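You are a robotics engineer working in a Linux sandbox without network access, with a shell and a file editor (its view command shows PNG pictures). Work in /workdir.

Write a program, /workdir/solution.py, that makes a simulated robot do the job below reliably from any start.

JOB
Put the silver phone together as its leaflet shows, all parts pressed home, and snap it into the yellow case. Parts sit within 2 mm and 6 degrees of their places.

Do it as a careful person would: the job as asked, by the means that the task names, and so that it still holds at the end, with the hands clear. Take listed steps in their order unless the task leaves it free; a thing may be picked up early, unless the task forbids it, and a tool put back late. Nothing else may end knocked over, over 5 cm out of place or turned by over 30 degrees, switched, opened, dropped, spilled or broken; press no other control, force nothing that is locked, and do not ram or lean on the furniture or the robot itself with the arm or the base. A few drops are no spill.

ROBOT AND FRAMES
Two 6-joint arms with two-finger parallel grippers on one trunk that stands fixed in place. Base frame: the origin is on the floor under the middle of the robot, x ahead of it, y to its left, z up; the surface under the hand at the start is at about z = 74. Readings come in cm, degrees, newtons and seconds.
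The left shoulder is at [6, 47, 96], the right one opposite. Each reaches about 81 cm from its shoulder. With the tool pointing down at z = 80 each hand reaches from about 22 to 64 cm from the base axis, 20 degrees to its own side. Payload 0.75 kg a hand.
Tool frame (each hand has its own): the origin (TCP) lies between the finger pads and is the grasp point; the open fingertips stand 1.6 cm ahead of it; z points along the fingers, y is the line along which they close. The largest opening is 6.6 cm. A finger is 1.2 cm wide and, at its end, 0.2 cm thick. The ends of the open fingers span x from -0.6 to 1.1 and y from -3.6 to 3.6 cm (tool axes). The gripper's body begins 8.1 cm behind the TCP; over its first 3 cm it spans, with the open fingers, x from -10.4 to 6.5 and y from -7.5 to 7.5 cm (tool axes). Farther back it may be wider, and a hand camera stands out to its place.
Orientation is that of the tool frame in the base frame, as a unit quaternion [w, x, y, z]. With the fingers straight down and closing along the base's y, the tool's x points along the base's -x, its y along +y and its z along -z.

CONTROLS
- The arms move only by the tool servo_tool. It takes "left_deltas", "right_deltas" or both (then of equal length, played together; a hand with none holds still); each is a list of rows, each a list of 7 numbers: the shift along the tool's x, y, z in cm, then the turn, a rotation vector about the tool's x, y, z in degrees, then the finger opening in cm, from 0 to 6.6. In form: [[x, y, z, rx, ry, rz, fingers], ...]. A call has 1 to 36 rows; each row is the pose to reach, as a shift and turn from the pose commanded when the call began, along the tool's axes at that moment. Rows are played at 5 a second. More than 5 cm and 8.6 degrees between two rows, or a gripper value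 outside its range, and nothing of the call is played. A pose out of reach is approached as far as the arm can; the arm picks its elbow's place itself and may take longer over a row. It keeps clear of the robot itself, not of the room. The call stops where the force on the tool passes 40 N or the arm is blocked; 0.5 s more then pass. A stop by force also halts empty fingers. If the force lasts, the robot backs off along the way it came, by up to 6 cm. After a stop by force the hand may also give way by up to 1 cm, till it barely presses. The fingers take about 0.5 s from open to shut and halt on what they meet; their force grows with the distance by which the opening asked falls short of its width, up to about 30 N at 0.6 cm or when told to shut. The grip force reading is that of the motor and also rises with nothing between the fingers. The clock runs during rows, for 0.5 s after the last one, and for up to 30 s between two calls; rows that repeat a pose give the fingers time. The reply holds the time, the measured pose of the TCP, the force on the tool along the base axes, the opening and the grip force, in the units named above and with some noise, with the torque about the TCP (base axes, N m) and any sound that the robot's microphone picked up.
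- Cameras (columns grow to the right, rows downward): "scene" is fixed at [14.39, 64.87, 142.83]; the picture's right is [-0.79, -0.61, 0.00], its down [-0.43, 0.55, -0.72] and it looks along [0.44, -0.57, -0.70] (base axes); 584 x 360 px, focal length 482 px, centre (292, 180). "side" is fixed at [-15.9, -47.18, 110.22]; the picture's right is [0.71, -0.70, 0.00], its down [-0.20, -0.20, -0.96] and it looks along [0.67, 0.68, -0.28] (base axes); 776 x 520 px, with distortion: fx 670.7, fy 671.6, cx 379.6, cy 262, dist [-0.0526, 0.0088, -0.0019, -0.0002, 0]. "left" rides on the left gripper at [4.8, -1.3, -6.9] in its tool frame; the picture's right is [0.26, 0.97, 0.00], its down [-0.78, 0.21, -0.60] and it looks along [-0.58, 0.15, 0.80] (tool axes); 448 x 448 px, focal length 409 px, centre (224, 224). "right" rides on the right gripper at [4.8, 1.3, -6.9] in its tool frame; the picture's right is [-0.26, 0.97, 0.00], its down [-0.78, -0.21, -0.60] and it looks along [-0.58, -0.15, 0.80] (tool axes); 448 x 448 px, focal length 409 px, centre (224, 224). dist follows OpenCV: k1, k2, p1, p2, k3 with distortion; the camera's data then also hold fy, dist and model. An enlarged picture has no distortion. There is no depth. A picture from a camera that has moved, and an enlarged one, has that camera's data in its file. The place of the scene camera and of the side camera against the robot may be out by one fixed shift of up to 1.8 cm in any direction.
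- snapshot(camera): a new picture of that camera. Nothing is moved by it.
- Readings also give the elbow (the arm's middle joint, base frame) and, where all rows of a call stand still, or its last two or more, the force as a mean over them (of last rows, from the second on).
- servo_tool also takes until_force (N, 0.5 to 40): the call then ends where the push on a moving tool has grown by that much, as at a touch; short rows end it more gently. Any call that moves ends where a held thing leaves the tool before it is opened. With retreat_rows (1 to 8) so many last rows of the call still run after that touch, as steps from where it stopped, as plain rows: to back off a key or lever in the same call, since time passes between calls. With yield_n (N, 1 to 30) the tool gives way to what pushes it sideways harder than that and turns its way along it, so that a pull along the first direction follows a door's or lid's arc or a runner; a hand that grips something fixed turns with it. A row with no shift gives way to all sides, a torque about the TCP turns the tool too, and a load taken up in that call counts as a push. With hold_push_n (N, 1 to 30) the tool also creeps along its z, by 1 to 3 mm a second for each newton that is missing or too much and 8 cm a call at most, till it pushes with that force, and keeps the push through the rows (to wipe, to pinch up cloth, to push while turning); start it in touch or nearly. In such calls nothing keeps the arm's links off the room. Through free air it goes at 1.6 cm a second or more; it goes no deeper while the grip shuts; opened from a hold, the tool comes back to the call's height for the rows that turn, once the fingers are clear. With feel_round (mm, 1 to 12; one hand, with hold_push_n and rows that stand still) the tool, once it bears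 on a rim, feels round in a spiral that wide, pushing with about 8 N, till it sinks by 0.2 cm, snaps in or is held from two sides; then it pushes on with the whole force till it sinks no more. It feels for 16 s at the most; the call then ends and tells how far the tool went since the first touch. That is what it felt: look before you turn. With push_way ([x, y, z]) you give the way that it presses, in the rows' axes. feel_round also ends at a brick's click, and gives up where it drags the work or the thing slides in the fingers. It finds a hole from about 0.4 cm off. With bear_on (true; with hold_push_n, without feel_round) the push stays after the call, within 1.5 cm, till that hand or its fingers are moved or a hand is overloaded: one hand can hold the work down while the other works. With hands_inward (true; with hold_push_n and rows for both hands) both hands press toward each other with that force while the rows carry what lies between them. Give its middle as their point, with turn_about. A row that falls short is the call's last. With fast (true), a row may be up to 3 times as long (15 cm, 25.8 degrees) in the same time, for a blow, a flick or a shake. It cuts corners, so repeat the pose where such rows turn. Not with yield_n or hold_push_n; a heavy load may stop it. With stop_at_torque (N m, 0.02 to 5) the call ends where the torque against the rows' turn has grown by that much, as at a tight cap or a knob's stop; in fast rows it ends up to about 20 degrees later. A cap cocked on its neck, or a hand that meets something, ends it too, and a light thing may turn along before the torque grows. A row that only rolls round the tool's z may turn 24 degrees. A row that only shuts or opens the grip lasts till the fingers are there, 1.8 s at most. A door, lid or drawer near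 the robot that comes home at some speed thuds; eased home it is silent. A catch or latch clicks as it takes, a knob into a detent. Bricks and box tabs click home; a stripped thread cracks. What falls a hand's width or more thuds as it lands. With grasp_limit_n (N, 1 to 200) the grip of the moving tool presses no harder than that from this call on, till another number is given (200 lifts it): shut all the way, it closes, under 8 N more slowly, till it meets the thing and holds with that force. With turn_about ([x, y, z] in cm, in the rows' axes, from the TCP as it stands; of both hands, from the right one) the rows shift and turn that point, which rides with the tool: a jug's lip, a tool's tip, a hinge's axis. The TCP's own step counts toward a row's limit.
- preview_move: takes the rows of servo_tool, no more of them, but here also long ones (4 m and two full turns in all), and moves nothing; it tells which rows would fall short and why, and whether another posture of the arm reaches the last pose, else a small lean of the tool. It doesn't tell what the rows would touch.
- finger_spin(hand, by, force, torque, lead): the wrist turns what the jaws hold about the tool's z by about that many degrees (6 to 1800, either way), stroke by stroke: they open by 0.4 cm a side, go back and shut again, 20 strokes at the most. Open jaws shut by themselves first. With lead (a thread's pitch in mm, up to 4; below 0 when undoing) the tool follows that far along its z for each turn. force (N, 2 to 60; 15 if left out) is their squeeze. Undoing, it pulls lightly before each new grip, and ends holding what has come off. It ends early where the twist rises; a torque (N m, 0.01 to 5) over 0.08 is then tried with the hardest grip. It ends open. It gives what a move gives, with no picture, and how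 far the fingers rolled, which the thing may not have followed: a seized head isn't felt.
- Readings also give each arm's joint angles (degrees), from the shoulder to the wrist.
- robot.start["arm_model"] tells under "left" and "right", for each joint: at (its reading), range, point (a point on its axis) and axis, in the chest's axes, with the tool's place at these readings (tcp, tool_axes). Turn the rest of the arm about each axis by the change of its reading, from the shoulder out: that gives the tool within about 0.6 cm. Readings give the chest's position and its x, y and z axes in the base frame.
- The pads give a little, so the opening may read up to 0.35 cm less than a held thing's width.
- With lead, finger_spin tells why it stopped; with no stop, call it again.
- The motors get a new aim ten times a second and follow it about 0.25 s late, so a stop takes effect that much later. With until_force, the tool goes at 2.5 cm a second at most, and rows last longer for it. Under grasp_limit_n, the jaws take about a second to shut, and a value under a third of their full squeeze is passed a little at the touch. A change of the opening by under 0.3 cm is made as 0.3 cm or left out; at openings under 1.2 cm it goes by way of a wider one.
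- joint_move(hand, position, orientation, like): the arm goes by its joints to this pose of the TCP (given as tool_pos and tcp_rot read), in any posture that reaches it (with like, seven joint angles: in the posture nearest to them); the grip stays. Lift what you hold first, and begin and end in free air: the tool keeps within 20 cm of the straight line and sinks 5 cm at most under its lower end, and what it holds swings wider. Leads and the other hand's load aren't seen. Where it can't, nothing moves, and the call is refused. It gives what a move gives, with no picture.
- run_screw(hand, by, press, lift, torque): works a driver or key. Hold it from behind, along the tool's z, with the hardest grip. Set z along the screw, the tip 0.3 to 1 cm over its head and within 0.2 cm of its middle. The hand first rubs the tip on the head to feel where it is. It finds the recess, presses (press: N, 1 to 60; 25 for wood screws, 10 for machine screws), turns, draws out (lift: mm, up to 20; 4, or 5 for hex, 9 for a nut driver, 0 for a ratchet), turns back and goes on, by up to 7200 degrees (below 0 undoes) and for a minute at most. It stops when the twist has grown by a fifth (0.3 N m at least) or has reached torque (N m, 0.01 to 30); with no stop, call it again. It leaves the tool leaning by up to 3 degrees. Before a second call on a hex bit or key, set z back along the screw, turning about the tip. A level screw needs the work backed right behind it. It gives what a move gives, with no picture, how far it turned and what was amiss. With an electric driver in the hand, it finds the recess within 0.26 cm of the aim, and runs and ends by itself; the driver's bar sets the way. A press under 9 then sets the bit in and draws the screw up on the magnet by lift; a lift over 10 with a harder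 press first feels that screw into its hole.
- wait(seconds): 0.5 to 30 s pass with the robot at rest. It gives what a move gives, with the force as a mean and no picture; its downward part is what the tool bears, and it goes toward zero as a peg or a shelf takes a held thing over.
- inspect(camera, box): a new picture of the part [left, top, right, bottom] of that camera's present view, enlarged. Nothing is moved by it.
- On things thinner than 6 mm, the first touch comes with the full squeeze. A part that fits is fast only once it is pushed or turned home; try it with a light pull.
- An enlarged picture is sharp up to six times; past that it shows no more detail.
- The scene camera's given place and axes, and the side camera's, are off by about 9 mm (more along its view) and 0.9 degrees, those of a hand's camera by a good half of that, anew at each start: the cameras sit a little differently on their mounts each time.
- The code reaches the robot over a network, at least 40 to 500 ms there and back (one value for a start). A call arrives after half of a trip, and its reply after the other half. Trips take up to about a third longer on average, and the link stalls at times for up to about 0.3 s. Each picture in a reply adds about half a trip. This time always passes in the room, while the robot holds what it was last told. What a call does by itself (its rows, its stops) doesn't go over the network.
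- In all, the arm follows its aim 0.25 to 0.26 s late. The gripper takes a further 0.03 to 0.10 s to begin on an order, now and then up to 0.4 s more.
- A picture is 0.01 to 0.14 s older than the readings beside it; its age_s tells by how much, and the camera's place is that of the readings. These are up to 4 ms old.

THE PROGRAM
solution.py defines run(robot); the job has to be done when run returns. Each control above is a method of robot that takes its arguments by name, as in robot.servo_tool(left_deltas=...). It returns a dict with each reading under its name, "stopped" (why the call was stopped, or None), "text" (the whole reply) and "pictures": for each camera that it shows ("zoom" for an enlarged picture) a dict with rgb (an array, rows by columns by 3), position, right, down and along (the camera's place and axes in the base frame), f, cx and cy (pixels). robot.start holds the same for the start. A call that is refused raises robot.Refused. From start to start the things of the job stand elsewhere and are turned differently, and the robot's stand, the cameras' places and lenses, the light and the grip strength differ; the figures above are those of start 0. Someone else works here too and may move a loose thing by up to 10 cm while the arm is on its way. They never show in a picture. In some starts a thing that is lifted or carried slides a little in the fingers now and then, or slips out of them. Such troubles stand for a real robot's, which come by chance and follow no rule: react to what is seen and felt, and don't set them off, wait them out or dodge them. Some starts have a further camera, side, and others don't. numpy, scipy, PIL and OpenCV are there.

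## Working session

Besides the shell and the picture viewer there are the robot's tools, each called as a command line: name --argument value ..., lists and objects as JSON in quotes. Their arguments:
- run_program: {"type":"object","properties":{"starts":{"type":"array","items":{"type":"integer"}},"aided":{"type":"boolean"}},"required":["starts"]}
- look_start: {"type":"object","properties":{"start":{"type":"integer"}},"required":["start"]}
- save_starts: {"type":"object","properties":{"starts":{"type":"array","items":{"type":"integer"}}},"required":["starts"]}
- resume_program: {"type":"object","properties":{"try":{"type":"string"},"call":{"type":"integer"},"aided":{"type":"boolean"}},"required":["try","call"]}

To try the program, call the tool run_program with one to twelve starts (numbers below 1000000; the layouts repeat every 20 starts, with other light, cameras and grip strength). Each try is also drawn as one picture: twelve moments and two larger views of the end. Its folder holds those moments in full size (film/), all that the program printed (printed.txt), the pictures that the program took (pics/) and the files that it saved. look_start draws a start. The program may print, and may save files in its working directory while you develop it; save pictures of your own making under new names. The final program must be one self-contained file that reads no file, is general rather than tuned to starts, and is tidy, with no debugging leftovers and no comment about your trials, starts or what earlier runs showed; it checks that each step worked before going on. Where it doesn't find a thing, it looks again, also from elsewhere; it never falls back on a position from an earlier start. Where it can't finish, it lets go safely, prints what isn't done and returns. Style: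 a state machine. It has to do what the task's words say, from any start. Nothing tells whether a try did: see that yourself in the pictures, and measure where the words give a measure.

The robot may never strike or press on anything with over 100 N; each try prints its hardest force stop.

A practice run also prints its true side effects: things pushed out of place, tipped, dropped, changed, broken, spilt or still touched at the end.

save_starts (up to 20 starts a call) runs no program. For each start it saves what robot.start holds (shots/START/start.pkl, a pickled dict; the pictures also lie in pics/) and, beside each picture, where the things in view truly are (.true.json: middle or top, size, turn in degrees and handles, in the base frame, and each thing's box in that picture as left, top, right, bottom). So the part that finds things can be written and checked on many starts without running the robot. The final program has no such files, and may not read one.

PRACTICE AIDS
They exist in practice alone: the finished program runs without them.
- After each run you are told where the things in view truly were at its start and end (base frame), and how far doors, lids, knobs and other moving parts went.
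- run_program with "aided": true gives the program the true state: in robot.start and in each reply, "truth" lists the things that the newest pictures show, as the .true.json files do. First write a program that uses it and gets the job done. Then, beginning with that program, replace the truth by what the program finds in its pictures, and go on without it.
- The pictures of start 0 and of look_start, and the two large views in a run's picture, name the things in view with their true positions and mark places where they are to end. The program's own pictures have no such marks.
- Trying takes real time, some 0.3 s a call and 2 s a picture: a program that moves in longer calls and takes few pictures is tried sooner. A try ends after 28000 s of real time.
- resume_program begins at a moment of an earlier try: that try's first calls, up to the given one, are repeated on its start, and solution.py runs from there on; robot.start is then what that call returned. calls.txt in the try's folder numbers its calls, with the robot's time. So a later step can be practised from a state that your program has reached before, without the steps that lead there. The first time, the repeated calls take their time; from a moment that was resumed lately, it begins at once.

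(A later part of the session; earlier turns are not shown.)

```bash
cd /workdir && cat src/e_arm.py src/j_plan.py
```

```text
# ---------------------------------------------------------------- an arm

JOINTS = [0, 1, 3, 4, 5, 6]     # waist, shoulder, elbow, forearm roll, wrist pitch and roll among the readings
STIFFNESS = np.array([430, 430, 520, 700, 700, 700])    # N cm for each degree that a joint is short of its aim
SAG = np.array([[0, -0.07, -0.22, 0, -0.03, 0], [0, -0.0284, 0, 0, 0, 0]])          # degrees by which a joint's aim must lead it
FRICTION = np.array([[0.15, 0.42, 0.42, 0.18, 0.29, 0.23], [0, 0.0153, 0, 0, 0, 0]])    # and more to move it; fixed and for each cm of reach
NIMBLE = np.array([0.17, 0.15, 0.15, 0.35, 0.35, 1.5])      # how freely each joint is used for the last millimetres
URGE = np.array([1.0, 0.95, 0.8, 0.9, 0.8, 0.6])            # the share of its friction by which it is then led
SLIGHT = np.array([0.04, 0.07, 0.07, 0.08, 0.11, 0.12])     # and the step under which that share is less
TRUNK_EDGE = (17.8, 82)                 # x and z of the trunk's front edge, which can stand over the table
TRUNK_FRONT, TRUNK_TOP = 17.3, 92       # the robot keeps these points of its gripper (tool axes) out of its trunk
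GRIPPER = np.array([(x, y * side, z) for side in (1, -1) for x, y, z in
                    [(6.4, 3, -8.9), (2.5, 8, -8.9), (-2.5, 8, -8.9), (-6.2, 3, -8.9), (-10.4, 2, -15)]])


def off_trunk(tool):
    points = carry(tool, GRIPPER)
    return np.maximum(points[:, 0] - TRUNK_FRONT, points[:, 2] - TRUNK_TOP).min()


class Trouble(Exception):
    """A step can't go on as planned."""


class Arm:
    """One arm. 'hand' is where the fingertips truly are: the readings, mended by what the camera has shown."""

    def __init__(self, robot, side):
        self.robot, self.side = robot, side
        start, model = robot.start, robot.start["arm_model"][side]
        chest = pose(start["chest position"], np.array(start["chest axes"]).T)
        axes = np.array(model["axis"])[JOINTS] @ chest[:3, :3].T
        self.axes = axes / np.linalg.norm(axes, axis=1, keepdims=True)
        self.pivots = carry(chest, np.array(model["point"])[JOINTS])
        self.shoulder = self.pivots[1]
        self.home, self.limits = np.array(model["at"])[JOINTS], np.array(model["range"])[JOINTS]
        self.home_tool = self.tool_of(start)
        self.errors = np.zeros(15)      # of the joints' zeros, of the fingertips' place on the wrist and of the shoulder's place
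        self.q = self.home
        self.read(start)
        self.aim, self.aim_known, self.grip, self.parked = self.tool, False, OPEN, False
        self.berth = flat(26, math.copysign(34, self.shoulder[1]), 100, 0) @ DOWN       # where it waits
        self.snaps = 0      # that were heard while this arm moved, less those that popped open again
        self.load, self.held = None, None       # the thing between the fingers, and its pose in the hand's axes
        picture = Picture(start["pictures"][side])
        self.given_mount = inv(self.tool) @ picture.given
        self.lens = picture
        self.mount = inv(find_mount(picture, self.opening, inv(TIP) @ self.given_mount).T)

    # Readings and geometry.

    def tool_of(self, reply):
        w, x, y, z = reply[self.side + "_tcp_rot"]
        return pose(reply[self.side + "_tool_pos"], Rotation.from_quat([x, y, z, w]).as_matrix())

    def read(self, reply):
        self.tool, self.clock = self.tool_of(reply), reply["clock"]
        self.q = self.solve(self.tool, np.array(reply[self.side + "_joint angles"])[JOINTS])
        self.opening = reply[self.side + "_grip_width"]
        self.force = np.array(reply[self.side + "_wrist_force"])

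    def chain(self, q):
        """The tool's pose at these joint angles, and its change with each of them."""
        T, axes, pivots = np.eye(4), [], []
        for axis, pivot, angle in zip(self.axes, self.pivots, q - self.home):
            axes.append(T[:3, :3] @ axis)
            pivots.append(carry(T, pivot))
            R = rot(axis * angle)
            T = T @ pose(pivot - R @ pivot, R)
        T = T @ self.home_tool
        return T, np.c_[np.radians(np.cross(axes, T[:3, 3] - pivots)), axes].T

    def solve(self, tool, q):
        for _ in range(25):
            T, J = self.chain(q)
            miss = np.r_[tool[:3, 3] - T[:3, 3], rotvec(tool @ inv(T))]
            if norm(miss) < 1e-4:
                break
            step = np.linalg.solve(J.T @ J + 1e-6 * np.eye(6), J.T @ miss)
            q = q + step * min(1, 20 / np.abs(step).max())
        return q

    def hand_at(self, q, errors=None):
        errors = self.errors if errors is None else errors
        return pose(errors[12:]) @ nudge(self.chain(q + errors[:6])[0] @ TIP, errors[6:12])

    @property
    def hand(self):
        return self.hand_at(self.q)

    def levers(self, point):
        """How far this point, riding on the hand, moves for a degree of each joint."""
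        tool, J = self.chain(self.q + self.errors[:6])
        return J[:3] + np.radians(np.cross(J[3:].T, point - self.errors[12:] - tool[:3, 3])).T

    def stretch(self, hand):
        """How far the wrist is from the shoulder with the fingertips there."""
        return norm(carry(hand, (0, 0, -21.6)) - self.shoulder)

    def bearing(self, point):
        return math.degrees(math.atan2(point[1] - self.shoulder[1], point[0] - self.shoulder[0]))

    def angles_for(self, hand, spare=0.0):
        """The joint readings that put the fingertips there with so many degrees to spare, or None."""
        if self.stretch(hand) > 62:
            return None
        tool = pose(-self.errors[12:]) @ hand @ inv(nudge(TIP, self.errors[6:12]))
        q = np.array([self.home[0], 25, 85, 0, 70, self.home[5]])
        q[0] += wrap(self.bearing(carry(hand, (0, 0, -21.6))) - self.bearing(self.chain(q)[0][:3, 3])) * self.axes[0, 2]
        T, J = self.chain(q)
        q[5] += yaw_of(tool @ inv(T)) * np.sign(J[5, 5])
        q = self.solve(tool, q)
        if norm(between(self.chain(q)[0], tool)) > 0.01:
            return None
        q = wrap(q - self.errors[:6])
        room = np.minimum(q - self.limits[:, 0], self.limits[:, 1] - q).min()
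        free = room > 2 + spare / 4 and q[2] > 18 + spare and q[4] > 8 + spare / 2
        return q if free and off_trunk(self.chain(q)[0]) > 0.4 + spare / 15 else None

    # Moves.

    def play(self, aims, grip=None, **options):
        """Sends the tool through these commanded poses."""
        self.grip = self.grip if grip is None else float(np.clip(grip, 0, OPEN))
        path = [self.aim]
        for aim in aims:
            last, step = path[-1], between(path[-1], aim)
            count = max(1, math.ceil(norm(step[:3]) / 4.7), math.ceil(norm(step[3:]) / 8.2))
            path += [nudge(last, step * k / count) for k in range(1, count + 1)]
        for first in range(1, len(path), 20):
            part = path[first:first + 20]
            rows = [[*map(float, between(self.aim, T)), self.grip] for T in part]
            reply = self.robot.servo_tool(**{self.side + "_deltas": rows}, **options)
            self.read(reply)
            self.aim = part[-1]
            self.snaps += sum(line.count("snap") - line.count("pop") for line in reply["text"].splitlines() if line.startswith("heard"))
            if reply["stopped"] or "as far as the arm can" in reply["text"]:
                self.aim, self.aim_known = self.tool, False
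                raise Trouble(reply["stopped"] or "the " + self.side + " arm fell short")

    def command(self, q, way=0):
        """The pose to command for these joint angles, with each joint led by that share of its friction."""
        reach = (1, norm((carry(self.chain(q)[0], (0, 0, -20)) - self.shoulder)[:2]))
        return self.chain(q + reach @ SAG + way * (reach @ FRICTION))[0]

    def reset_aim(self):
        """Goes a little higher by the joints, through free air. The commanded pose is known afterwards."""
        q = self.angles_for(raised(self.hand, 2))
        self.aim = self.command(self.q if q is None else q)
        x, y, z, w = Rotation.from_matrix(self.aim[:3, :3]).as_quat().tolist()
        self.read(self.robot.joint_move(hand=self.side, position=self.aim[:3, 3].tolist(), orientation=[w, x, y, z],
                                        like=self.robot.start[self.side + "_joint angles"]))
        self.aim_known = True

    def glide(self, hand, grip=None, stride=4.0):
        """Takes the fingertips there along a straight line, and leaves the joints at rest."""
        goal = self.angles_for(hand)
        if goal is None:
            raise Trouble("the " + self.side + " arm can't reach that far")
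        start, (A, B) = self.q, (self.tool, self.chain(goal)[0])
        count = max(1, math.ceil(norm(B[:3, 3] - A[:3, 3]) / stride), math.ceil(np.abs(goal - start).max() / 7))
        path = [start]
        for t in np.arange(1, count + 1) / count:
            q = start + t * (goal - start)
            tool = pose(A[:3, 3] + t * (B[:3, 3] - A[:3, 3]), self.chain(q)[0][:3, :3])
            while t < 1 and off_trunk(tool) < 0.6:
                tool[0, 3] += 0.2
            straight = self.solve(tool, q)
            path.append(straight if np.abs(straight - q).max() < 30 and straight[2] > 15 else q)
        ways = np.clip(np.diff(path, axis=0) / 0.1, -1, 1)
        aims = [self.command(q, way) for q, way in zip(path[1:], ways)]
        self.play(aims + [self.command(goal, 0.9 * ways[-1])] * (1 if stride < 2 else 2) + [self.command(goal)], grip)

    def ease(self, hand, across, upward, point=(0, 0, 0), turn=1.0, tries=20):
        """Eases a point of the hand to its place in this pose, to within so many cm and degrees.

        Gives how far it dipped below that place on the way, or infinity if it didn't get there."""
        trim, lows = np.zeros(6), []
        for _ in range(tries):
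            here = carry(self.hand, point)
            miss, twist = carry(hand, point) - here, rotvec(hand @ inv(self.hand))
            lows.append(miss[2])
            if norm(miss[:2]) < across and abs(miss[2]) < upward and abs(twist[2]) < turn:
                return max(lows)
            if len(lows) > 4 and max(lows[-4:]) < -0.13 and lows[-1] < lows[-4] + 0.1:      # it stands on something
                break
            scale = np.array([0.05, 0.05, 0.05, 0.5, 0.5, 0.3])
            effects = np.r_[self.levers(here), self.chain(self.q)[1][3:]] / scale[:, None]
            step = np.linalg.lstsq(np.r_[effects, np.diag(1 / NIMBLE)], np.r_[np.r_[miss, twist] / scale, np.zeros(6)], rcond=None)[0]
            goal, lead = self.q + step, URGE * np.clip(step / SLIGHT, -1, 1)
            # The arm ignores very small changes of its command, so the shoulder's aim is first moved within its friction.
            wake = np.r_[lead[0], lead[1] - math.copysign(0.35, lead[1]), lead[2:]]
            self.play([self.command(goal + trim, way) for way in (wake, lead, lead, 0)])
            trim = np.clip(trim + 0.6 * (goal - self.q), -1.5, 1.5)
        return math.inf

    def jaws(self, grip, **options):
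        self.play([self.aim] * 2, grip, **options)

    def clasp(self, grasp, squeeze):
        self.jaws(min(grasp.opening, grasp.width + 0.4))
        self.jaws(0, grasp_limit_n=squeeze)

    def holds(self, width):
        return self.grip == 0 and self.opening > 0.05 and abs(self.opening - width) < 0.45

    def bear_down(self, hand, forces):
        """Presses straight down there with each force in turn until something snaps, and only then eases off.

        Gives the height of the fingertips at the hardest push."""
        q, snaps = self.angles_for(hand), self.snaps
        lead = np.degrees(self.levers(hand[:3, 3]).T @ (0, 0, -1)) / STIFFNESS
        for before, force in zip([0, *forces], forces):
            goals = [q + push * lead for push in [*np.linspace(before, force, 6), force, force]]
            self.play([self.command(goal, np.clip((goal - self.q) / 0.4, -1, 1)) for goal in goals])
            if self.snaps > snaps:
                break
        low = self.hand[2, 3]
        self.play([self.command(q + share * force * lead) for share in (0.6, 0.3, 0)])
        return low

    # Pictures.

    def look(self, points=None):
        """A picture of the hand's camera, enlarged round these points (base frame) if any are given."""
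        if points is None:
            picture = Picture(self.robot.snapshot(camera=self.side)["pictures"][self.side])
        else:
            size = len(self.lens.rgb)
            pixels = self.lens.project(carry(inv(self.hand @ self.mount), points)).clip(0, size)
            half = int(np.clip(np.ptp(pixels, axis=0).max() / 2 + 12, size / 12 + 1, size / 2))
            u, v = np.clip((pixels.min(0) + pixels.max(0)) / 2, half, size - half).astype(int).tolist()
            reply = self.robot.inspect(camera=self.side, box=[u - half, v - half, u + half, v + half])
            picture = Picture(reply["pictures"]["zoom"])
        return self.adopt(picture)

    def adopt(self, picture):
        picture.arm, picture.q = self, self.solve(picture.given @ inv(self.given_mount), self.q)
        cover_fingers(picture, self.mount, self.opening)
        camera = self.hand_at(picture.q) @ self.mount
        x, z = camera[0, 3] - TRUNK_EDGE[0], camera[2, 3] - TRUNK_EDGE[1]
        if x < 5 and z > 1:
            picture.cover_beyond((z, 0, -x) @ camera[:3, :3])
        return picture

    def viewpoint(self, point, distance, swing=0.0):
        """A pose of the hand from which its camera looks at this point, as nearly from above as the arm allows."""
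        for lean in (14, 7, 0, -10, -20, -30):
            hand = flat(0, 0, 0, self.bearing(point) + swing) @ pose(turn=rot([0, lean, 0])) @ DOWN
            hand[:3, 3] = point - carry(hand @ self.mount, (0, 0, distance))
            if self.angles_for(hand, 10) is not None:
                return hand
        return None


# ---------------------------------------------------------------- which hand takes a thing, how, and where to

UTMOST = 59.5       # the wrist's greatest distance from the shoulder in fetching a thing
REACH = 58.0        # and in putting it down
STEADY = 54.0       # the distance up to which the arm is steady enough for fine work
SPARE = 7           # degrees that a plan leaves to the joints
BODY = np.array([(x, y, -9.7) for x in (-10.8, 6.6) for y in (-7.5, 7.5)])      # corners of the gripper's body
FINGER = np.array([(x, y, -h) for h in (0, 0.08, 0.16, 0.25, 0.4, 0.6, 0.85, 1.2, 1.7, 2.4)
                   for x in np.linspace(-TIP_HALF + FAR_EDGE[0] * h, TIP_HALF + OUTER_EDGE[0] * h, 9 if h == 0 else 5)
                   for y in (0, TIP_THICK + OUTER_EDGE[1] * h)])
MEETING = TABLE + 12.5      # the height at which one hand passes a thing to the other
LET_GO = 0.35       # by how much the jaws open to let a thing go


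@dataclass
class Plan:
    thing: Thing
    arm: Arm
    grasp: Grasp
    cost: float
    site: np.ndarray = None     # where the thing is to be put down, unless that is its seat
    shove: np.ndarray = None    # for a thing that is slid rather than lifted: the pose to aim at, in its seat's axes

    @property
    def goal(self):
        return self.thing.base.T @ self.thing.seat if self.site is None else self.site


class Planner:
    def __init__(self, bench):
        self.bench = bench
        self.shunned = []       # poses in which a hand has failed to take a thing

    def clearance(self, hand, width, opening, thing, margin, brush=0.0):
        """How high the fingers stay, as they close, over whatever lies within the margin of them, this thing apart.

        Their slanting backs may push things aside by 'brush' cm."""
        tips = [FINGER[FINGER[:, 2] == 0] + (0, y, 0) for y in np.arange(width / 2, opening / 2, 0.25)]
        finger = np.vstack([*tips, FINGER + (0, opening / 2, 0)])
        margins = np.tile(np.interp(-finger[:, 2], (0, 0.25), (margin, margin - brush)), 2)[:, None, None]
        points = carry(hand, np.r_[finger, finger * (1, -1, 1)])
        least = points[:, 2].min() - TABLE
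        for other in self.bench.lying(thing):
            if norm(other.T[:2, 3] - hand[:2, 3]) < norm(other.size) / 2 + opening / 2 + 3:
                inside, solids = carry(inv(other.T), points)[:, None], np.array(other.solids)
                over = (np.maximum(solids[:, 0] - inside, inside - solids[:, 1]) < margins)[..., :2].all(2)
                least = min(least, np.where(over, inside[..., 2] - solids[:, 1, 2], np.inf).min())
        return least

    def release_height(self, thing, hand, width, least):
        """The least height over this pose at which the fingers can open without touching anything."""
        return float(np.clip(0.03 - self.clearance(hand, width, width + LET_GO - 0.05, thing, 0.04), least, least + 1.5))

    def strain(self, arm, hand):
        """What speaks against this pose: a stretched arm, or a gripper that hangs low or comes near to something."""
        body = carry(hand, BODY)
        if arm.stretch(hand) > UTMOST or body[:, 2].min() < TABLE + 2.5 or off_trunk(hand @ inv(TIP)) < 0:
            return math.inf
        low, stretch = max(0, TABLE + 4.5 - body[:, 2].min()), arm.stretch(hand)
        return self.bench.chart.crowding(hand) + 3 * low + 0.05 * max(0, stretch - STEADY + 2) ** 2 + 2 * max(0, stretch - REACH)

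    @staticmethod
    def reaches(arm, hand):
        return all(arm.angles_for(raised(hand, z), SPARE) is not None for z in (0, 4))

    def transfer(self, thing, lean, site=None, reach=REACH, ways=None):
        """The best way to take the thing to this site, or to its seat, leaning and reaching there no more than that."""
        best = Plan(thing, None, None, math.inf, site)
        goal = best.goal
        options = [(grasp.cost + self.strain(arm, thing.T @ grasp.hand) + self.strain(arm, goal @ grasp.hand), arm, grasp)
                   for arm in self.bench.arms for grasp in ways or thing.grasps
                   if abs(grasp.lean) <= lean and arm.stretch(goal @ grasp.hand) <= reach]
        for cost, arm, grasp in sorted(options, key=lambda option: option[0]):
            if cost >= best.cost:
                break
            lift = max(0, 0.04 - self.clearance(thing.T @ grasp.hand, grasp.width, grasp.opening, thing, 0.06, 0.12))
            if lift > grasp.bite - 0.03:
                continue
            grasp = replace(grasp, hand=raised(grasp.hand, lift), bite=grasp.bite - lift)
            take, put = thing.T @ grasp.hand, goal @ grasp.hand
            cost += np.interp(grasp.bite, (0.03, 0.12, 0.18, 0.23, 0.28, 0.4), (16, 8, 4, 1.5, 0.3, 0))
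            cost += 3 * np.clip(-0.1 - self.clearance(take, grasp.width, grasp.opening, thing, 0.25), 0, 0.3)
            cost += 2 * sum(norm(between(take, old) * (1, 1, 3, 0.1, 0.1, 0.1)) < 0.7 for old in self.shunned)
            if cost < best.cost and self.reaches(arm, take) and self.reaches(arm, put):
                if site is None:
                    cost += 5 * (self.release_height(thing, put, grasp.width, thing.drop) - thing.drop)
                best = min(best, Plan(thing, arm, grasp, cost, site), key=lambda plan: plan.cost)
        return best if best.arm else None

    def pick_up(self, thing):
        """A plan that only takes hold of the thing."""
        plan = self.transfer(thing, 12, thing.T) or self.transfer(thing, 35, thing.T, UTMOST)
        return plan and replace(plan, site=None)

    def slide(self, thing, lie):
        """A plan that slides a thing with one edge on a rib downhill, against the far wall of its seat, where it drops in."""
        axis = np.argmax(np.abs(lie[:2, 3]))
        side = np.sign(lie[axis, 3])
        ways = [replace(grasp, cost=grasp.cost + 3 * abs(grasp.hand[axis, 1])) for grasp in thing.grasps]
        ways += [grasp for grasp in thing.prods if abs(grasp.hand[axis, 1]) > 0.5 and grasp.hand[axis, 3] * side < 0]
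        plan = self.transfer(thing, 35, ways=ways)
        if plan and plan.grasp.pinches:
            plan.shove = pose((*0.06 * np.clip(lie[:2, 2] * thing.size[:2] / (RIB - FLOOR), -1, 1), lie[2, 3]))
        elif plan:
            plan.shove = pose(lie[:3, 3])
            plan.shove[axis, 3] = -side * ((plan.grasp.opening - plan.grasp.width) / 2 + 0.09)
        return plan

    def sites(self, thing, arms):
        """Free places within these arms' reach where the thing could be put down, each with a cost for being cramped."""
        taken = cells_in(*[other.footprint() for other in self.bench.lying(thing)])
        free = reshaped(self.bench.chart.bare, cv2.MORPH_CLOSE, CELL) & ~taken
        room = CELL * cv2.distanceTransform(np.pad(free, 1).astype(np.uint8), cv2.DIST_L2, 5)[1:-1, 1:-1]
        spots = GRID[::3, ::3][room[::3, ::3] > thing.size[:2].min() / 2]
        spots = spots[[self.span(arms, pose((*spot, TABLE))) < REACH + 4 for spot in spots]]
        points = np.stack(np.meshgrid(*[np.linspace(-s / 2, s / 2, int(s) + 2) for s in thing.size[:2]]), -1).reshape(-1, 2)
        for yaw in yaw_of(thing.T) + np.arange(0, 360, 20):
            gaps = at_spots(room, spots[:, None] + points @ rot([0, 0, yaw])[:2, :2].T).min(1)
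            for spot, gap in zip(spots[gaps > 0.9], gaps[gaps > 0.9]):
                yield 0.6 * max(0, 2 - gap), flat(*spot, TABLE, yaw)

    def shift(self, thing, drawback, sequel=lambda site: 0):
        """A plan that takes the thing to the free place with the least drawback, and with the cheapest sequel."""
        ranked = [(cost + drawback(site) + 0.02 * norm(site[:2, 3] - thing.T[:2, 3]) + 0.004 * abs(yaw_of(site @ inv(thing.T))), site)
                  for cost, site in self.sites(thing, self.takers(thing, 35))]
        ranked.sort(key=lambda entry: entry[0])
        plans = []
        for cost, site in ranked[:12] + ranked[12:200:8] + ranked[200:1000:40] + ranked[1000::200]:
            plan = self.transfer(thing, 35, site)
            cost += plan.cost + sequel(site) if plan else math.inf
            if cost < math.inf:
                plans.append((cost, plan))
                if len(plans) == 8:
                    break
        return min(plans, key=lambda entry: entry[0])[1] if plans else None

    def takers(self, thing, lean):
        """The arms that can reach the thing."""
        return [arm for arm in self.bench.arms
                if any(abs(grasp.lean) <= lean and self.strain(arm, thing.T @ grasp.hand) < math.inf for grasp in thing.grasps)]

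    @staticmethod
    def span(arms, T):
        """How far the nearest of these arms has to stretch to work upright at this place."""
        return min((norm(T[:3, 3] + (0, 0, 21.6) - arm.shoulder) for arm in arms), default=math.inf)

    def awkward(self, arms, T):
        """How ill this place suits these arms: it may be far from them, or too near the trunk."""
        return float(np.interp(self.span(arms, T), (48, 52, STEADY, REACH, 66), (0, 0.3, 1, 2.5, 5)) + max(0, 28.5 - T[0, 3]))

    def set_aside(self, thing):
        frame = self.bench.frame.T
        arms = [arm for arm in self.bench.arms if self.span([arm], frame) < REACH] or self.bench.arms
        return self.shift(thing, lambda site: self.awkward(arms, site) - 0.1 * min(15, norm(site[:2, 3] - frame[:2, 3])))

    def bring_seat(self, steps, urgent):
        """A plan that brings the seats of these steps to the arms that can take their things, the first above all if that is urgent."""
        thing = steps[0]
        needs = [(self.takers(part, 35 if part is thing else 24) or self.bench.arms, part.seat, 3 if urgent and part is thing else 0.5)
                 for part in steps if part.base is thing.base and not part.lost]

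        def drawback(site):
            return sum(weight * self.awkward(arms, site @ seat) for arms, seat, weight in needs)

        def sequel(site):
            plan = self.transfer(thing, 35, site @ thing.seat)
            return plan.cost if plan else math.inf

        plan = self.shift(thing.base, drawback, sequel)
        return plan if plan and drawback(plan.site) < drawback(thing.base.T) - 1.2 else None

    def bring_thing(self, thing):
        """A plan that takes the thing to where an arm that works at its seat can reach it."""
        seat = thing.base.T @ thing.seat
        nearest = min(self.bench.arms, key=lambda arm: self.span([arm], seat))
        return self.shift(thing, lambda site: self.awkward([nearest], site))

    def meeting(self, giver, taker):
        """Poses in which the hands face each other with their jaws crossed, and the giver's load between them."""
        facing = rot([-math.copysign(90, giver.shoulder[1] - taker.shoulder[1]), 0, 0])
        for x, swing, roll, cross in itertools.product((38, 35, 42, 46), (0, 20, -20), range(0, 360, 90), (90, -90)):
            T = flat(x, 0, MEETING, swing) @ pose(turn=facing) @ flat(0, 0, 0, roll)
            giving = T @ inv(giver.held)
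            taking = T @ flat(0, 0, 0, yaw_of(giver.held @ DOWN) + cross)
            if all(arm.angles_for(pose_, 5) is not None and self.strain(arm, pose_) < 1 for arm, hand in ((giver, giving), (taker, taking))
                   for pose_ in (hand, raised(backed(hand, 8), 6))):
                return giving, taking
        raise Trouble("the hands can't meet")

    def serves(self, arm, hand):
        return self.strain(arm, hand) < 2 and self.reaches(arm, hand)

    def resting_place(self, thing, arm, grasp):
        """A free place near its seat where this arm can set down a thing that it holds so."""
        drawback = lambda site: self.awkward([arm], site) + 0.05 * norm(site[:2, 3] - thing.base.T[:2, 3])
        for _, site in sorted(self.sites(thing, [arm]), key=lambda entry: entry[0] + drawback(entry[1])):
            if self.serves(arm, site @ grasp.hand):
                return raised(site, 0.15)
        raise Trouble("there is no room for the " + thing.name)

    def poke(self, T, arm):
        """The hand, and its pose, that best presses at this place."""
        options = []
        for other, turn, lean in itertools.product(self.bench.arms, (0, 90, 180, 270), LEANS):
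            tilt = pose((0, 0, TIP_HALF * abs(math.sin(math.radians(lean)))), rot([0, lean, 0]))
            hand = flat(*T[:3, 3], yaw_of(T) + turn) @ tilt @ DOWN
            effort = 0.004 * norm(between(other.hand, hand)[3:]) + 0.5 * (other is not arm)
            options.append((self.strain(other, hand) + 0.1 * abs(lean) + effort, other, hand))
        for cost, other, hand in sorted(options, key=lambda option: option[0]):
            if cost < math.inf and self.reaches(other, hand):
                return other, hand
        raise Trouble("no hand can press there")

    def other_side(self, arm, hand):
        """This pose, turned about the fingers as far as the arm allows."""
        turned = [hand @ flat(0, 0, 0, side * turn) for turn in (150, 120, 90, 60, 30) for side in (1, -1)]
        return next((view for view in turned if self.strain(arm, view) < 0.8 and self.reaches(arm, view)), hand)
```

```bash
cd /workdir && cat src/i_bench.py
```

```text
# ---------------------------------------------------------------- the bench: what lies where

SURE, LIKELY, BARELY = 0.82, 0.73, 0.62     # merits of a sighting


class Lost(Trouble):
    def __init__(self, thing):
        super().__init__("the " + thing.name + " isn't where it was")
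        thing.lost = True


class Gone(Trouble):
    def __init__(self, thing):
        super().__init__("the " + thing.name + " is nowhere to be seen")


class Bench:
    """Keeps track of the things, and takes the hands over them."""

    def __init__(self, robot):
        self.arms = [Arm(robot, side) for side in ("left", "right")]
        self.case = make_case()
        self.frame = make_frame(self.case)
        self.parts = make_parts(self.frame)
        self.battery = self.parts[-2]
        self.loose = [self.case, self.frame, *self.parts]       # things that aren't yet fast in another
        self.boards, self.pad, self.risers = [make_board(), make_board()], make_riser(self.battery.size), []
        self.map = Map(self.arms, [*self.boards, self.pad, *self.loose])
        self.chart = Chart()
        self.area = None        # the outline of the table's part that the job takes up

    def lying(self, *apart):
        """The things whose places on the table are known."""
        carried = [arm.load for arm in self.arms]
        return [thing for thing in [*self.boards, self.pad, *self.risers, *self.loose]
                if not thing.lost and thing not in apart and thing not in carried]

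    def lying_on(self, thing, *apart):
        """The loose things that lie on this one."""
        upper = []
        for other in self.lying(thing, *apart):
            area, common = cv2.intersectConvexConvex(thing.footprint(), other.footprint())
            if other in self.loose and area > 0.02:
                spot = common.reshape(-1, 2).mean(0)
                a, b = [T[2, 3] - T[:2, 2] @ (spot - T[:2, 3]) / T[2, 2] for T in (thing.T, other.T)]
                upper += [other] * bool(b - a > math.copysign(0.22, other.size.max() - thing.size.max()))
        return upper

    # Moves over the things.

    def ceiling(self):
        tops = [carry(thing.T, thing.corners())[:, 2].max() for thing in self.lying()]
        return max([TABLE + 2.0, *tops]) + 1.6

    def rise(self, arm):
        hang = 0 if arm.load is None else arm.hand[2, 3] - carry(arm.hand @ arm.held, arm.load.corners())[:, 2].min()
        short = self.ceiling() + max(hang, 0) - arm.hand[2, 3]
        if short > 0.6:
            arm.glide(raised(arm.hand, short), stride=2)
        if not arm.aim_known:
            arm.reset_aim()

    def park(self, arm):
        if not arm.parked:
            self.move(arm, arm.berth)
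            arm.parked = True

    def travel(self, arm, hand, grip=None):
        """Takes a hand to this pose, with the other hand out of its way."""
        for other in self.arms:
            if other is not arm:
                self.park(other)
        self.move(arm, hand, grip)

    def move(self, arm, hand, grip=None):
        """Takes a hand to this pose, over what lies on the table and round what stands high."""
        arm.parked = False
        if not arm.aim_known or norm(arm.hand[:2, 3] - hand[:2, 3]) > 1 or norm(between(arm.hand, hand)[3:]) > 10:
            self.rise(arm)
            for end in (arm.hand, hand):
                detour = self.room_to_turn(arm, end)
                if detour is not end:
                    arm.glide(detour, stride=3)
        arm.glide(hand, grip, 4 if arm.load is None else 3)

    def room_to_turn(self, arm, hand):
        """This pose, or one nearer to the middle of the bench if a turn of the hand could strike something there."""
        for shift in range(0, 16, 2):
            if all(self.chart.crowding(hand @ flat(0, 0, 0, turn)) < 1 for turn in range(0, 360, 45)):
                break
            way = self.area.mean(0) - hand[:2, 3]
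            moved = pose((*2 * way / norm(way), 0)) @ hand
            hand = hand if arm.angles_for(moved, 4) is None else moved
        return hand

    def above(self, hand, height=3):
        return raised(hand, max(height, self.ceiling() + 0.3 - hand[2, 3]))

    def hover(self, arm, hand, height=3, grip=None):
        self.travel(arm, self.above(hand, height), grip)

    def peer(self, point, distance, swing=0.0, arm=None):
        """A picture of this spot, taken with the hand that is best placed for it."""
        for arm in [arm] if arm else sorted(self.arms, key=lambda a: norm(a.shoulder - point) + 30 * (a.load is not None)):
            for farther in (0, 5, 10):
                hand = arm.viewpoint(point, distance + farther, swing * np.sign(arm.shoulder[1]))
                if hand is not None and self.chart.crowding(hand) < 0.5:
                    self.travel(arm, hand, OPEN if arm.load is None else None)
                    picture = arm.look()
                    if self.area is not None:
                        self.chart.note(self.shaded(picture), self.lying())
                    return picture
        return None

    def vantage(self, arm, hand, thing):
        """A pose beside this one from which the hand's camera sees much of the thing, past the fingers and their load."""
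        picture = self.shaded(arm.adopt(copy.deepcopy(arm.lens)))
        facing = thing.shape.out[:, :2] ** 2

        def worth(view):
            shown = picture.shows(picture.project(carry(inv(view @ arm.mount) @ thing.T, thing.shape.top)))
            return min(0.4, *(shown @ facing / facing.sum(0))) - 0.012 * norm(view[:3, 3] - hand[:3, 3])

        views = [pose(hand[:3, :3] @ (x, y, 0) * (1, 1, 0)) @ hand for x in (-3, 0, 2, 4, 7) for y in (-6, -3, 0, 3, 6)]
        return next((view for view in sorted(views, key=worth, reverse=True)
                     if arm.angles_for(view, 8) is not None and self.chart.crowding(view) < 0.5), hand)

    # Sightings.

    def shaded(self, picture, things=()):
        """The picture without these things, and without what the hand holds."""
        picture, arm = copy.copy(picture), picture.arm
        picture.clear = picture.clear.copy()
        for thing in things:
            picture.cover(carry(inv(camera_of(picture)) @ thing.T, thing.corners(0.08)), 2)
        if arm.load is not None:
            picture.cover(carry(inv(arm.mount) @ arm.held, arm.load.corners(0.03)), 2)
        return picture

    def ground(self, T):
        """The height of the table, board or riser on which a thing with about this pose may lie flat."""
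        spot = tuple(map(float, T[:2, 3]))
        if all(cv2.pointPolygonTest(board.footprint(), spot, False) < 0 for board in self.boards):
            return TABLE
        return TABLE + min((BOARD_TOP, RISER_TOP), key=lambda z: abs(TABLE + z - T[2, 3]))

    def note(self, picture, thing, found):
        """Takes a sighting into the map, and gives the pose that it shows."""
        T = camera_of(picture) @ found.T
        level, size = self.ground(T), thing.size.max()
        borne = any(cv2.intersectConvexConvex(thing.footprint(0, T), other.footprint())[0] > 0.02
                    for other in self.lying(thing) if other in self.loose and other.size.max() > size)
        lies_flat = not borne and abs(T[2, 3] - level) < 0.22 + 0.6 / size and tilt_of(T) < 1.2 + 6 / size
        moved = thing.lost or not (lies_flat and thing.level) or abs(thing.T[2, 3] - level) > 0.2 or np.any(
            np.abs(between(thing.T, T)[[0, 1, 5]]) > 3 * self.map.spread(picture.arm, picture.q, thing)[[0, 1, 5]] + (0, 0, 1))
        if not moved:
            self.map.loosen(thing, (0.1, 0.1, 0, 0, 0, 0.5))
        elif lies_flat:
            self.map.place(thing, flat(T[0, 3], T[1, 3], level, yaw_of(T)), FLAT)
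        else:
            self.map.place(thing, T, ADRIFT)
        self.map.learn(picture.arm, picture.q, thing, found)
        thing.T = raised(thing.T, max(0, TABLE - thing.T[2, 3]))
        thing.lost, thing.level = False, lies_flat
        return camera_of(picture) @ found.T

    def match(self, picture, thing, half, height, under=None):
        """The fit of a thing that should be within 'half' cm of where it was, and within 'height' cm as high.

        A part that has been laid in its seat there is named as 'under'."""
        picture = self.shaded(picture, self.lying_on(thing, under))
        shape = thing.shape if under is None else Shape(thing.outlines_beside(under), thing.spacing, thing.blocks)
        tilt = 0.4 if thing.level else 4
        lifts, spread = (-height, 0, height) if height > 0.15 else (0,), (0.3, 0.3, 0.6 * height, tilt, tilt, 3)
        unmoved = refine(picture, shape, inv(camera_of(picture)) @ thing.T, spread, 0.2)
        fits = hunt(picture, thing, thing.T, half, 3 + 2 * half, lifts, spread, 2, shape=shape)
        found = max([unmoved, *fits], key=lambda f: f.merit + 0.02 * (f is unmoved))
        if found.score < 0.6 or found.seen < 0.06:
            raise Lost(thing)
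        return found

    def measure(self, arm, thing, half, picture=None, under=None, height=0.25):
        """The pose of a thing under the hand."""
        picture = picture or arm.look(carry(thing.T, thing.corners(half)))
        return self.note(picture, thing, self.match(picture, thing, half, height, under))

    def measure_in_seat(self, arm, thing):
        """The pose of a thing's seat, and a fit of the thing that is given in the seat's axes."""
        base, lie = thing.base, inv(thing.base.T) @ thing.T
        picture = arm.look(carry(thing.T, thing.corners(2)))
        under = thing if norm(between(thing.seat, lie)[:2]) < 0.7 else None
        T = self.measure(arm, base, 1, picture, under) if base.outlines_beside(thing) else base.T
        thing.T = T @ raised(lie, max(0, FLOOR - lie[2, 3]))
        found = self.match(picture, thing, 1, 0.12)
        return T @ thing.seat, replace(found, T=inv(T @ thing.seat) @ self.note(picture, thing, found))

    def follow(self, arm, thing, T, picture=None):
        """Mends a pose that this hand has only just measured, by whatever a new picture shows of the thing."""
        picture = self.shaded(picture or arm.look(carry(T, thing.corners(0.5))), self.lying_on(thing))
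        tilt = 0.3 if thing.level else 2
        found = refine(picture, thing.shape, inv(camera_of(picture)) @ T, (0.08, 0.08, 0.05, tilt, tilt, 0.5), 0.15)
        if found.seen < 0.04:
            return T
        return camera_of(picture) @ found.T if found.score > 0.65 else self.measure(arm, thing, 0.8, picture)

    def pick_out(self, picture, thing, plane, half):
        """Looks for the thing in a picture that was just taken, and closer in enlarged ones. Gives its sightings."""
        sightings, picture = [], self.shaded(picture)
        for rough in hunt(picture, thing, plane, half, 180, (0,), ADRIFT * (1, 1, 0.6, 1, 1, 1), 4):
            T = camera_of(picture) @ rough.T
            taken = any(np.all(np.abs(between(other.T, T)[:2]) < other.size[:2] / 2) for other in self.lying(thing)
                        if other in self.loose and other.size.max() < 5.5 and thing.size.max() < 5.5)
            if rough.merit < 0.25 or taken or not TABLE - 1.5 < T[2, 3] < TABLE + 3:
                continue
            zoom = self.shaded(picture.arm.look(carry(T, thing.corners(0.7))))
            fits = [refine(zoom, thing.shape, inv(camera_of(zoom)) @ T, ADRIFT, 0.3)]
            fits += hunt(zoom, thing, flat(*T[:3, 3], yaw_of(T)), 0.8, 180 if thing.size.max() < 3 else 6, (-0.5, 0.5), ADRIFT, 2)
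            found = right_way_round(zoom, thing, max(fits, key=lambda f: f.merit), ADRIFT)
            T = camera_of(zoom) @ found.T
            if TABLE - 0.7 < T[2, 3] < TABLE + 2.5 and tilt_of(T) < 35:
                sightings.append((zoom, found))
                if found.merit > SURE:
                    break
        return sightings

    def trust(self, thing, sightings, least):
        """Notes the best of these sightings if it has that merit."""
        picture, found = max(sightings, key=lambda sighting: sighting[1].merit, default=(None, None))
        if found and found.merit > least:
            self.note(picture, thing, found)
            thing.half_seen = False
        return bool(found and found.merit > least)

    def seek(self, thing):
        """Looks for a thing round where it was last seen, then all over the bench, and at last for its back as well."""
        distance, pitch = (26, 13) if thing.size.max() < 5.5 else (33, 16)
        low, high = self.area.min(0) - 3, self.area.max(0) + 3
        last = (low + high) / 2 if thing.T is None else thing.T[:2, 3]
        lines = [np.linspace(a + pitch / 2, b - pitch / 2, math.ceil((b - a) / pitch)) for a, b in zip(low, high)]
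        spots = sorted(itertools.product(*lines), key=lambda spot: norm(spot - last))
        views = [(0, last), (-50, last), (50, last), *[(swing, spot) for swing in (0, -50, 35) for spot in spots]]
        sightings = []
        if thing.face_down:
            thing.turn_over()
        for count, (swing, spot) in enumerate(views):
            plane = pose((*spot, TABLE + 0.6))
            picture = self.peer(plane[:3, 3], distance, swing)
            if picture is None:
                continue
            sightings += self.pick_out(picture, thing, plane, distance / 2)
            least = np.interp(count, (0, 2, len(spots) + 2), (SURE, LIKELY, BARELY)) if thing.size.max() < 5.5 else BARELY
            if self.trust(thing, sightings, least):
                return
            if count > len(spots) + 2 and thing.reverse and self.find_back(picture, thing, plane, distance / 2):
                return
        raise Gone(thing)

    def find_back(self, picture, thing, plane, half):
        """Looks whether a part lies face down here. Its back is a plain rectangle, as the risers and the frame's pockets are."""
        thing.turn_over()
        sightings = self.pick_out(self.shaded(picture, [other for other in (self.frame, *self.risers) if not other.lost]), thing, plane, half)
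        if not self.trust(thing, [(zoom, found) for zoom, found in sightings if is_plain(zoom, thing, found.T)], SURE):
            thing.turn_over()
        return thing.face_down

    # The first look round.

    def survey(self):
        for arm in self.arms:
            self.park(arm)
        pictures = [self.peer(np.array([x, math.copysign(y, arm.shoulder[1]), TABLE]), 40, arm=arm)
                    for arm in self.arms for x, y in ((33, 6), (50, 6), (50, 28), (33, 28))]
        pictures = [picture for picture in pictures if picture]
        self.find_boards(pictures)
        for thing in (self.frame, self.case, self.battery):
            self.find_roughly(pictures, thing)
        self.take_stock(pictures)
        small = [part for part in self.parts if part is not self.battery]
        for swing, board in itertools.product((-55, 35), sorted(self.boards, key=lambda b: b.T[1, 3])):
            picture = self.peer(board.T[:3, 3], 29, swing)
            found = refine(picture, board.shape, inv(camera_of(picture)) @ board.T, ADRIFT, 0.8)
            if found.score > 0.8:
                self.map.learn(picture.arm, picture.q, board, found)
            self.find_on_board(picture, board, small)
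        for thing in (self.battery, self.case, self.frame):
            self.seek(thing)
        for thing in (self.battery, self.case, self.frame):
            thing.half_seen = bool(self.lying_on(thing))
        self.take_stock(pictures)

    def take_stock(self, pictures):
        self.area = cv2.convexHull(np.vstack([thing.footprint() for thing in self.lying()])).reshape(-1, 2)
        for picture in pictures:
            self.chart.note(picture, self.lying())

    def find_boards(self, pictures):
        """Finds the two boards. They lie flat, so each sight of them tells how the arm errs."""
        sightings = [(found, picture) for picture in pictures
                     for found in hunt(picture, self.boards[0], pose(middle_of(picture)), 20, 45, (-2, 0, 2), (2, 2, 2.5, 5, 5, 5), 3, 2.2)
                     if found.score > 0.84 and found.seen > 0.45]
        used = set()
        for found, picture in sorted(sightings, key=lambda s: -s[0].merit):
            T = camera_of(picture) @ found.T
            board = next((b for b in self.boards if b.lost or norm(b.T[:2, 3] - T[:2, 3]) < 8), None)
            if board is None or (board, picture) in used:
                continue
            used.add((board, picture))
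            if board.lost:
                self.map.place(board, flat(T[0, 3], T[1, 3], TABLE, yaw_of(T)), (4, 4, 0.02, 0.05, 0.05, 10))
                board.lost = False
            turn = flat(0, 0, 0, 90 * round((yaw_of(board.T) - yaw_of(T)) / 90))
            self.map.learn(picture.arm, picture.q, board, refine(picture, board.shape, found.T @ turn, (1, 1, 1, 3, 3, 3), 0.15))
        if any(board.lost for board in self.boards):
            raise Trouble("the parts boards weren't found")

    def find_roughly(self, pictures, thing):
        """Notes where the thing seems to be, for a closer look."""
        middle, best = np.mean([board.T[:2, 3] for board in self.boards], axis=0), 0.4
        for picture in sorted(pictures, key=lambda p: norm(middle_of(p)[:2] - middle)):
            for found in hunt(picture, thing, pose(middle_of(picture)), 22, 180, (0.2,), ADRIFT, 2):
                T = camera_of(picture) @ found.T
                if found.merit > best and np.all(np.abs(T[:2, 3] - middle) < (25, 36)):
                    best, thing.T = found.merit, T
            if best > 0.88:
                break

    def find_on_board(self, picture, board, parts):
        """Picks out those of the parts that lie on this board, and the risers there."""
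        for part in sorted(parts, key=lambda p: -p.size.max()):
            sightings = self.pick_out(picture, part, raised(board.T, RISER_TOP), 8.5) if part.lost else []
            sightings = [(zoom, self.on_riser(zoom, part, found)) for zoom, found in sightings]
            if self.trust(part, sightings, LIKELY - 0.05) and part.T[2, 3] > TABLE + 1:
                riser = make_riser(part.size)
                riser.T, riser.lost = flat(*part.T[:2, 3], TABLE + BOARD_TOP, yaw_of(part.T)), False
                self.risers.append(riser)
        if self.pad.lost:
            fits = hunt(picture, self.pad, raised(board.T, BOARD_TOP), 6.5, 90, (0,), FLAT, 1)
            if fits and fits[0].merit > 0.55:
                self.note(picture, self.pad, fits[0])

    @staticmethod
    def on_riser(picture, thing, found):
        """This fit of a thing, or one that has it flat on a riser if that is nearly as good."""
        camera = camera_of(picture)
        eye, T = camera[:3, 3], camera @ found.T
        spot = eye + (T[:3, 3] - eye) * (TABLE + RISER_TOP - eye[2]) / (T[2, 3] - eye[2])
        level = refine(picture, thing.shape, inv(camera) @ flat(*spot, yaw_of(T)), FLAT, 0.1)
        return level if level.merit > max(found.merit - 0.12, LIKELY - 0.05) else found
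```

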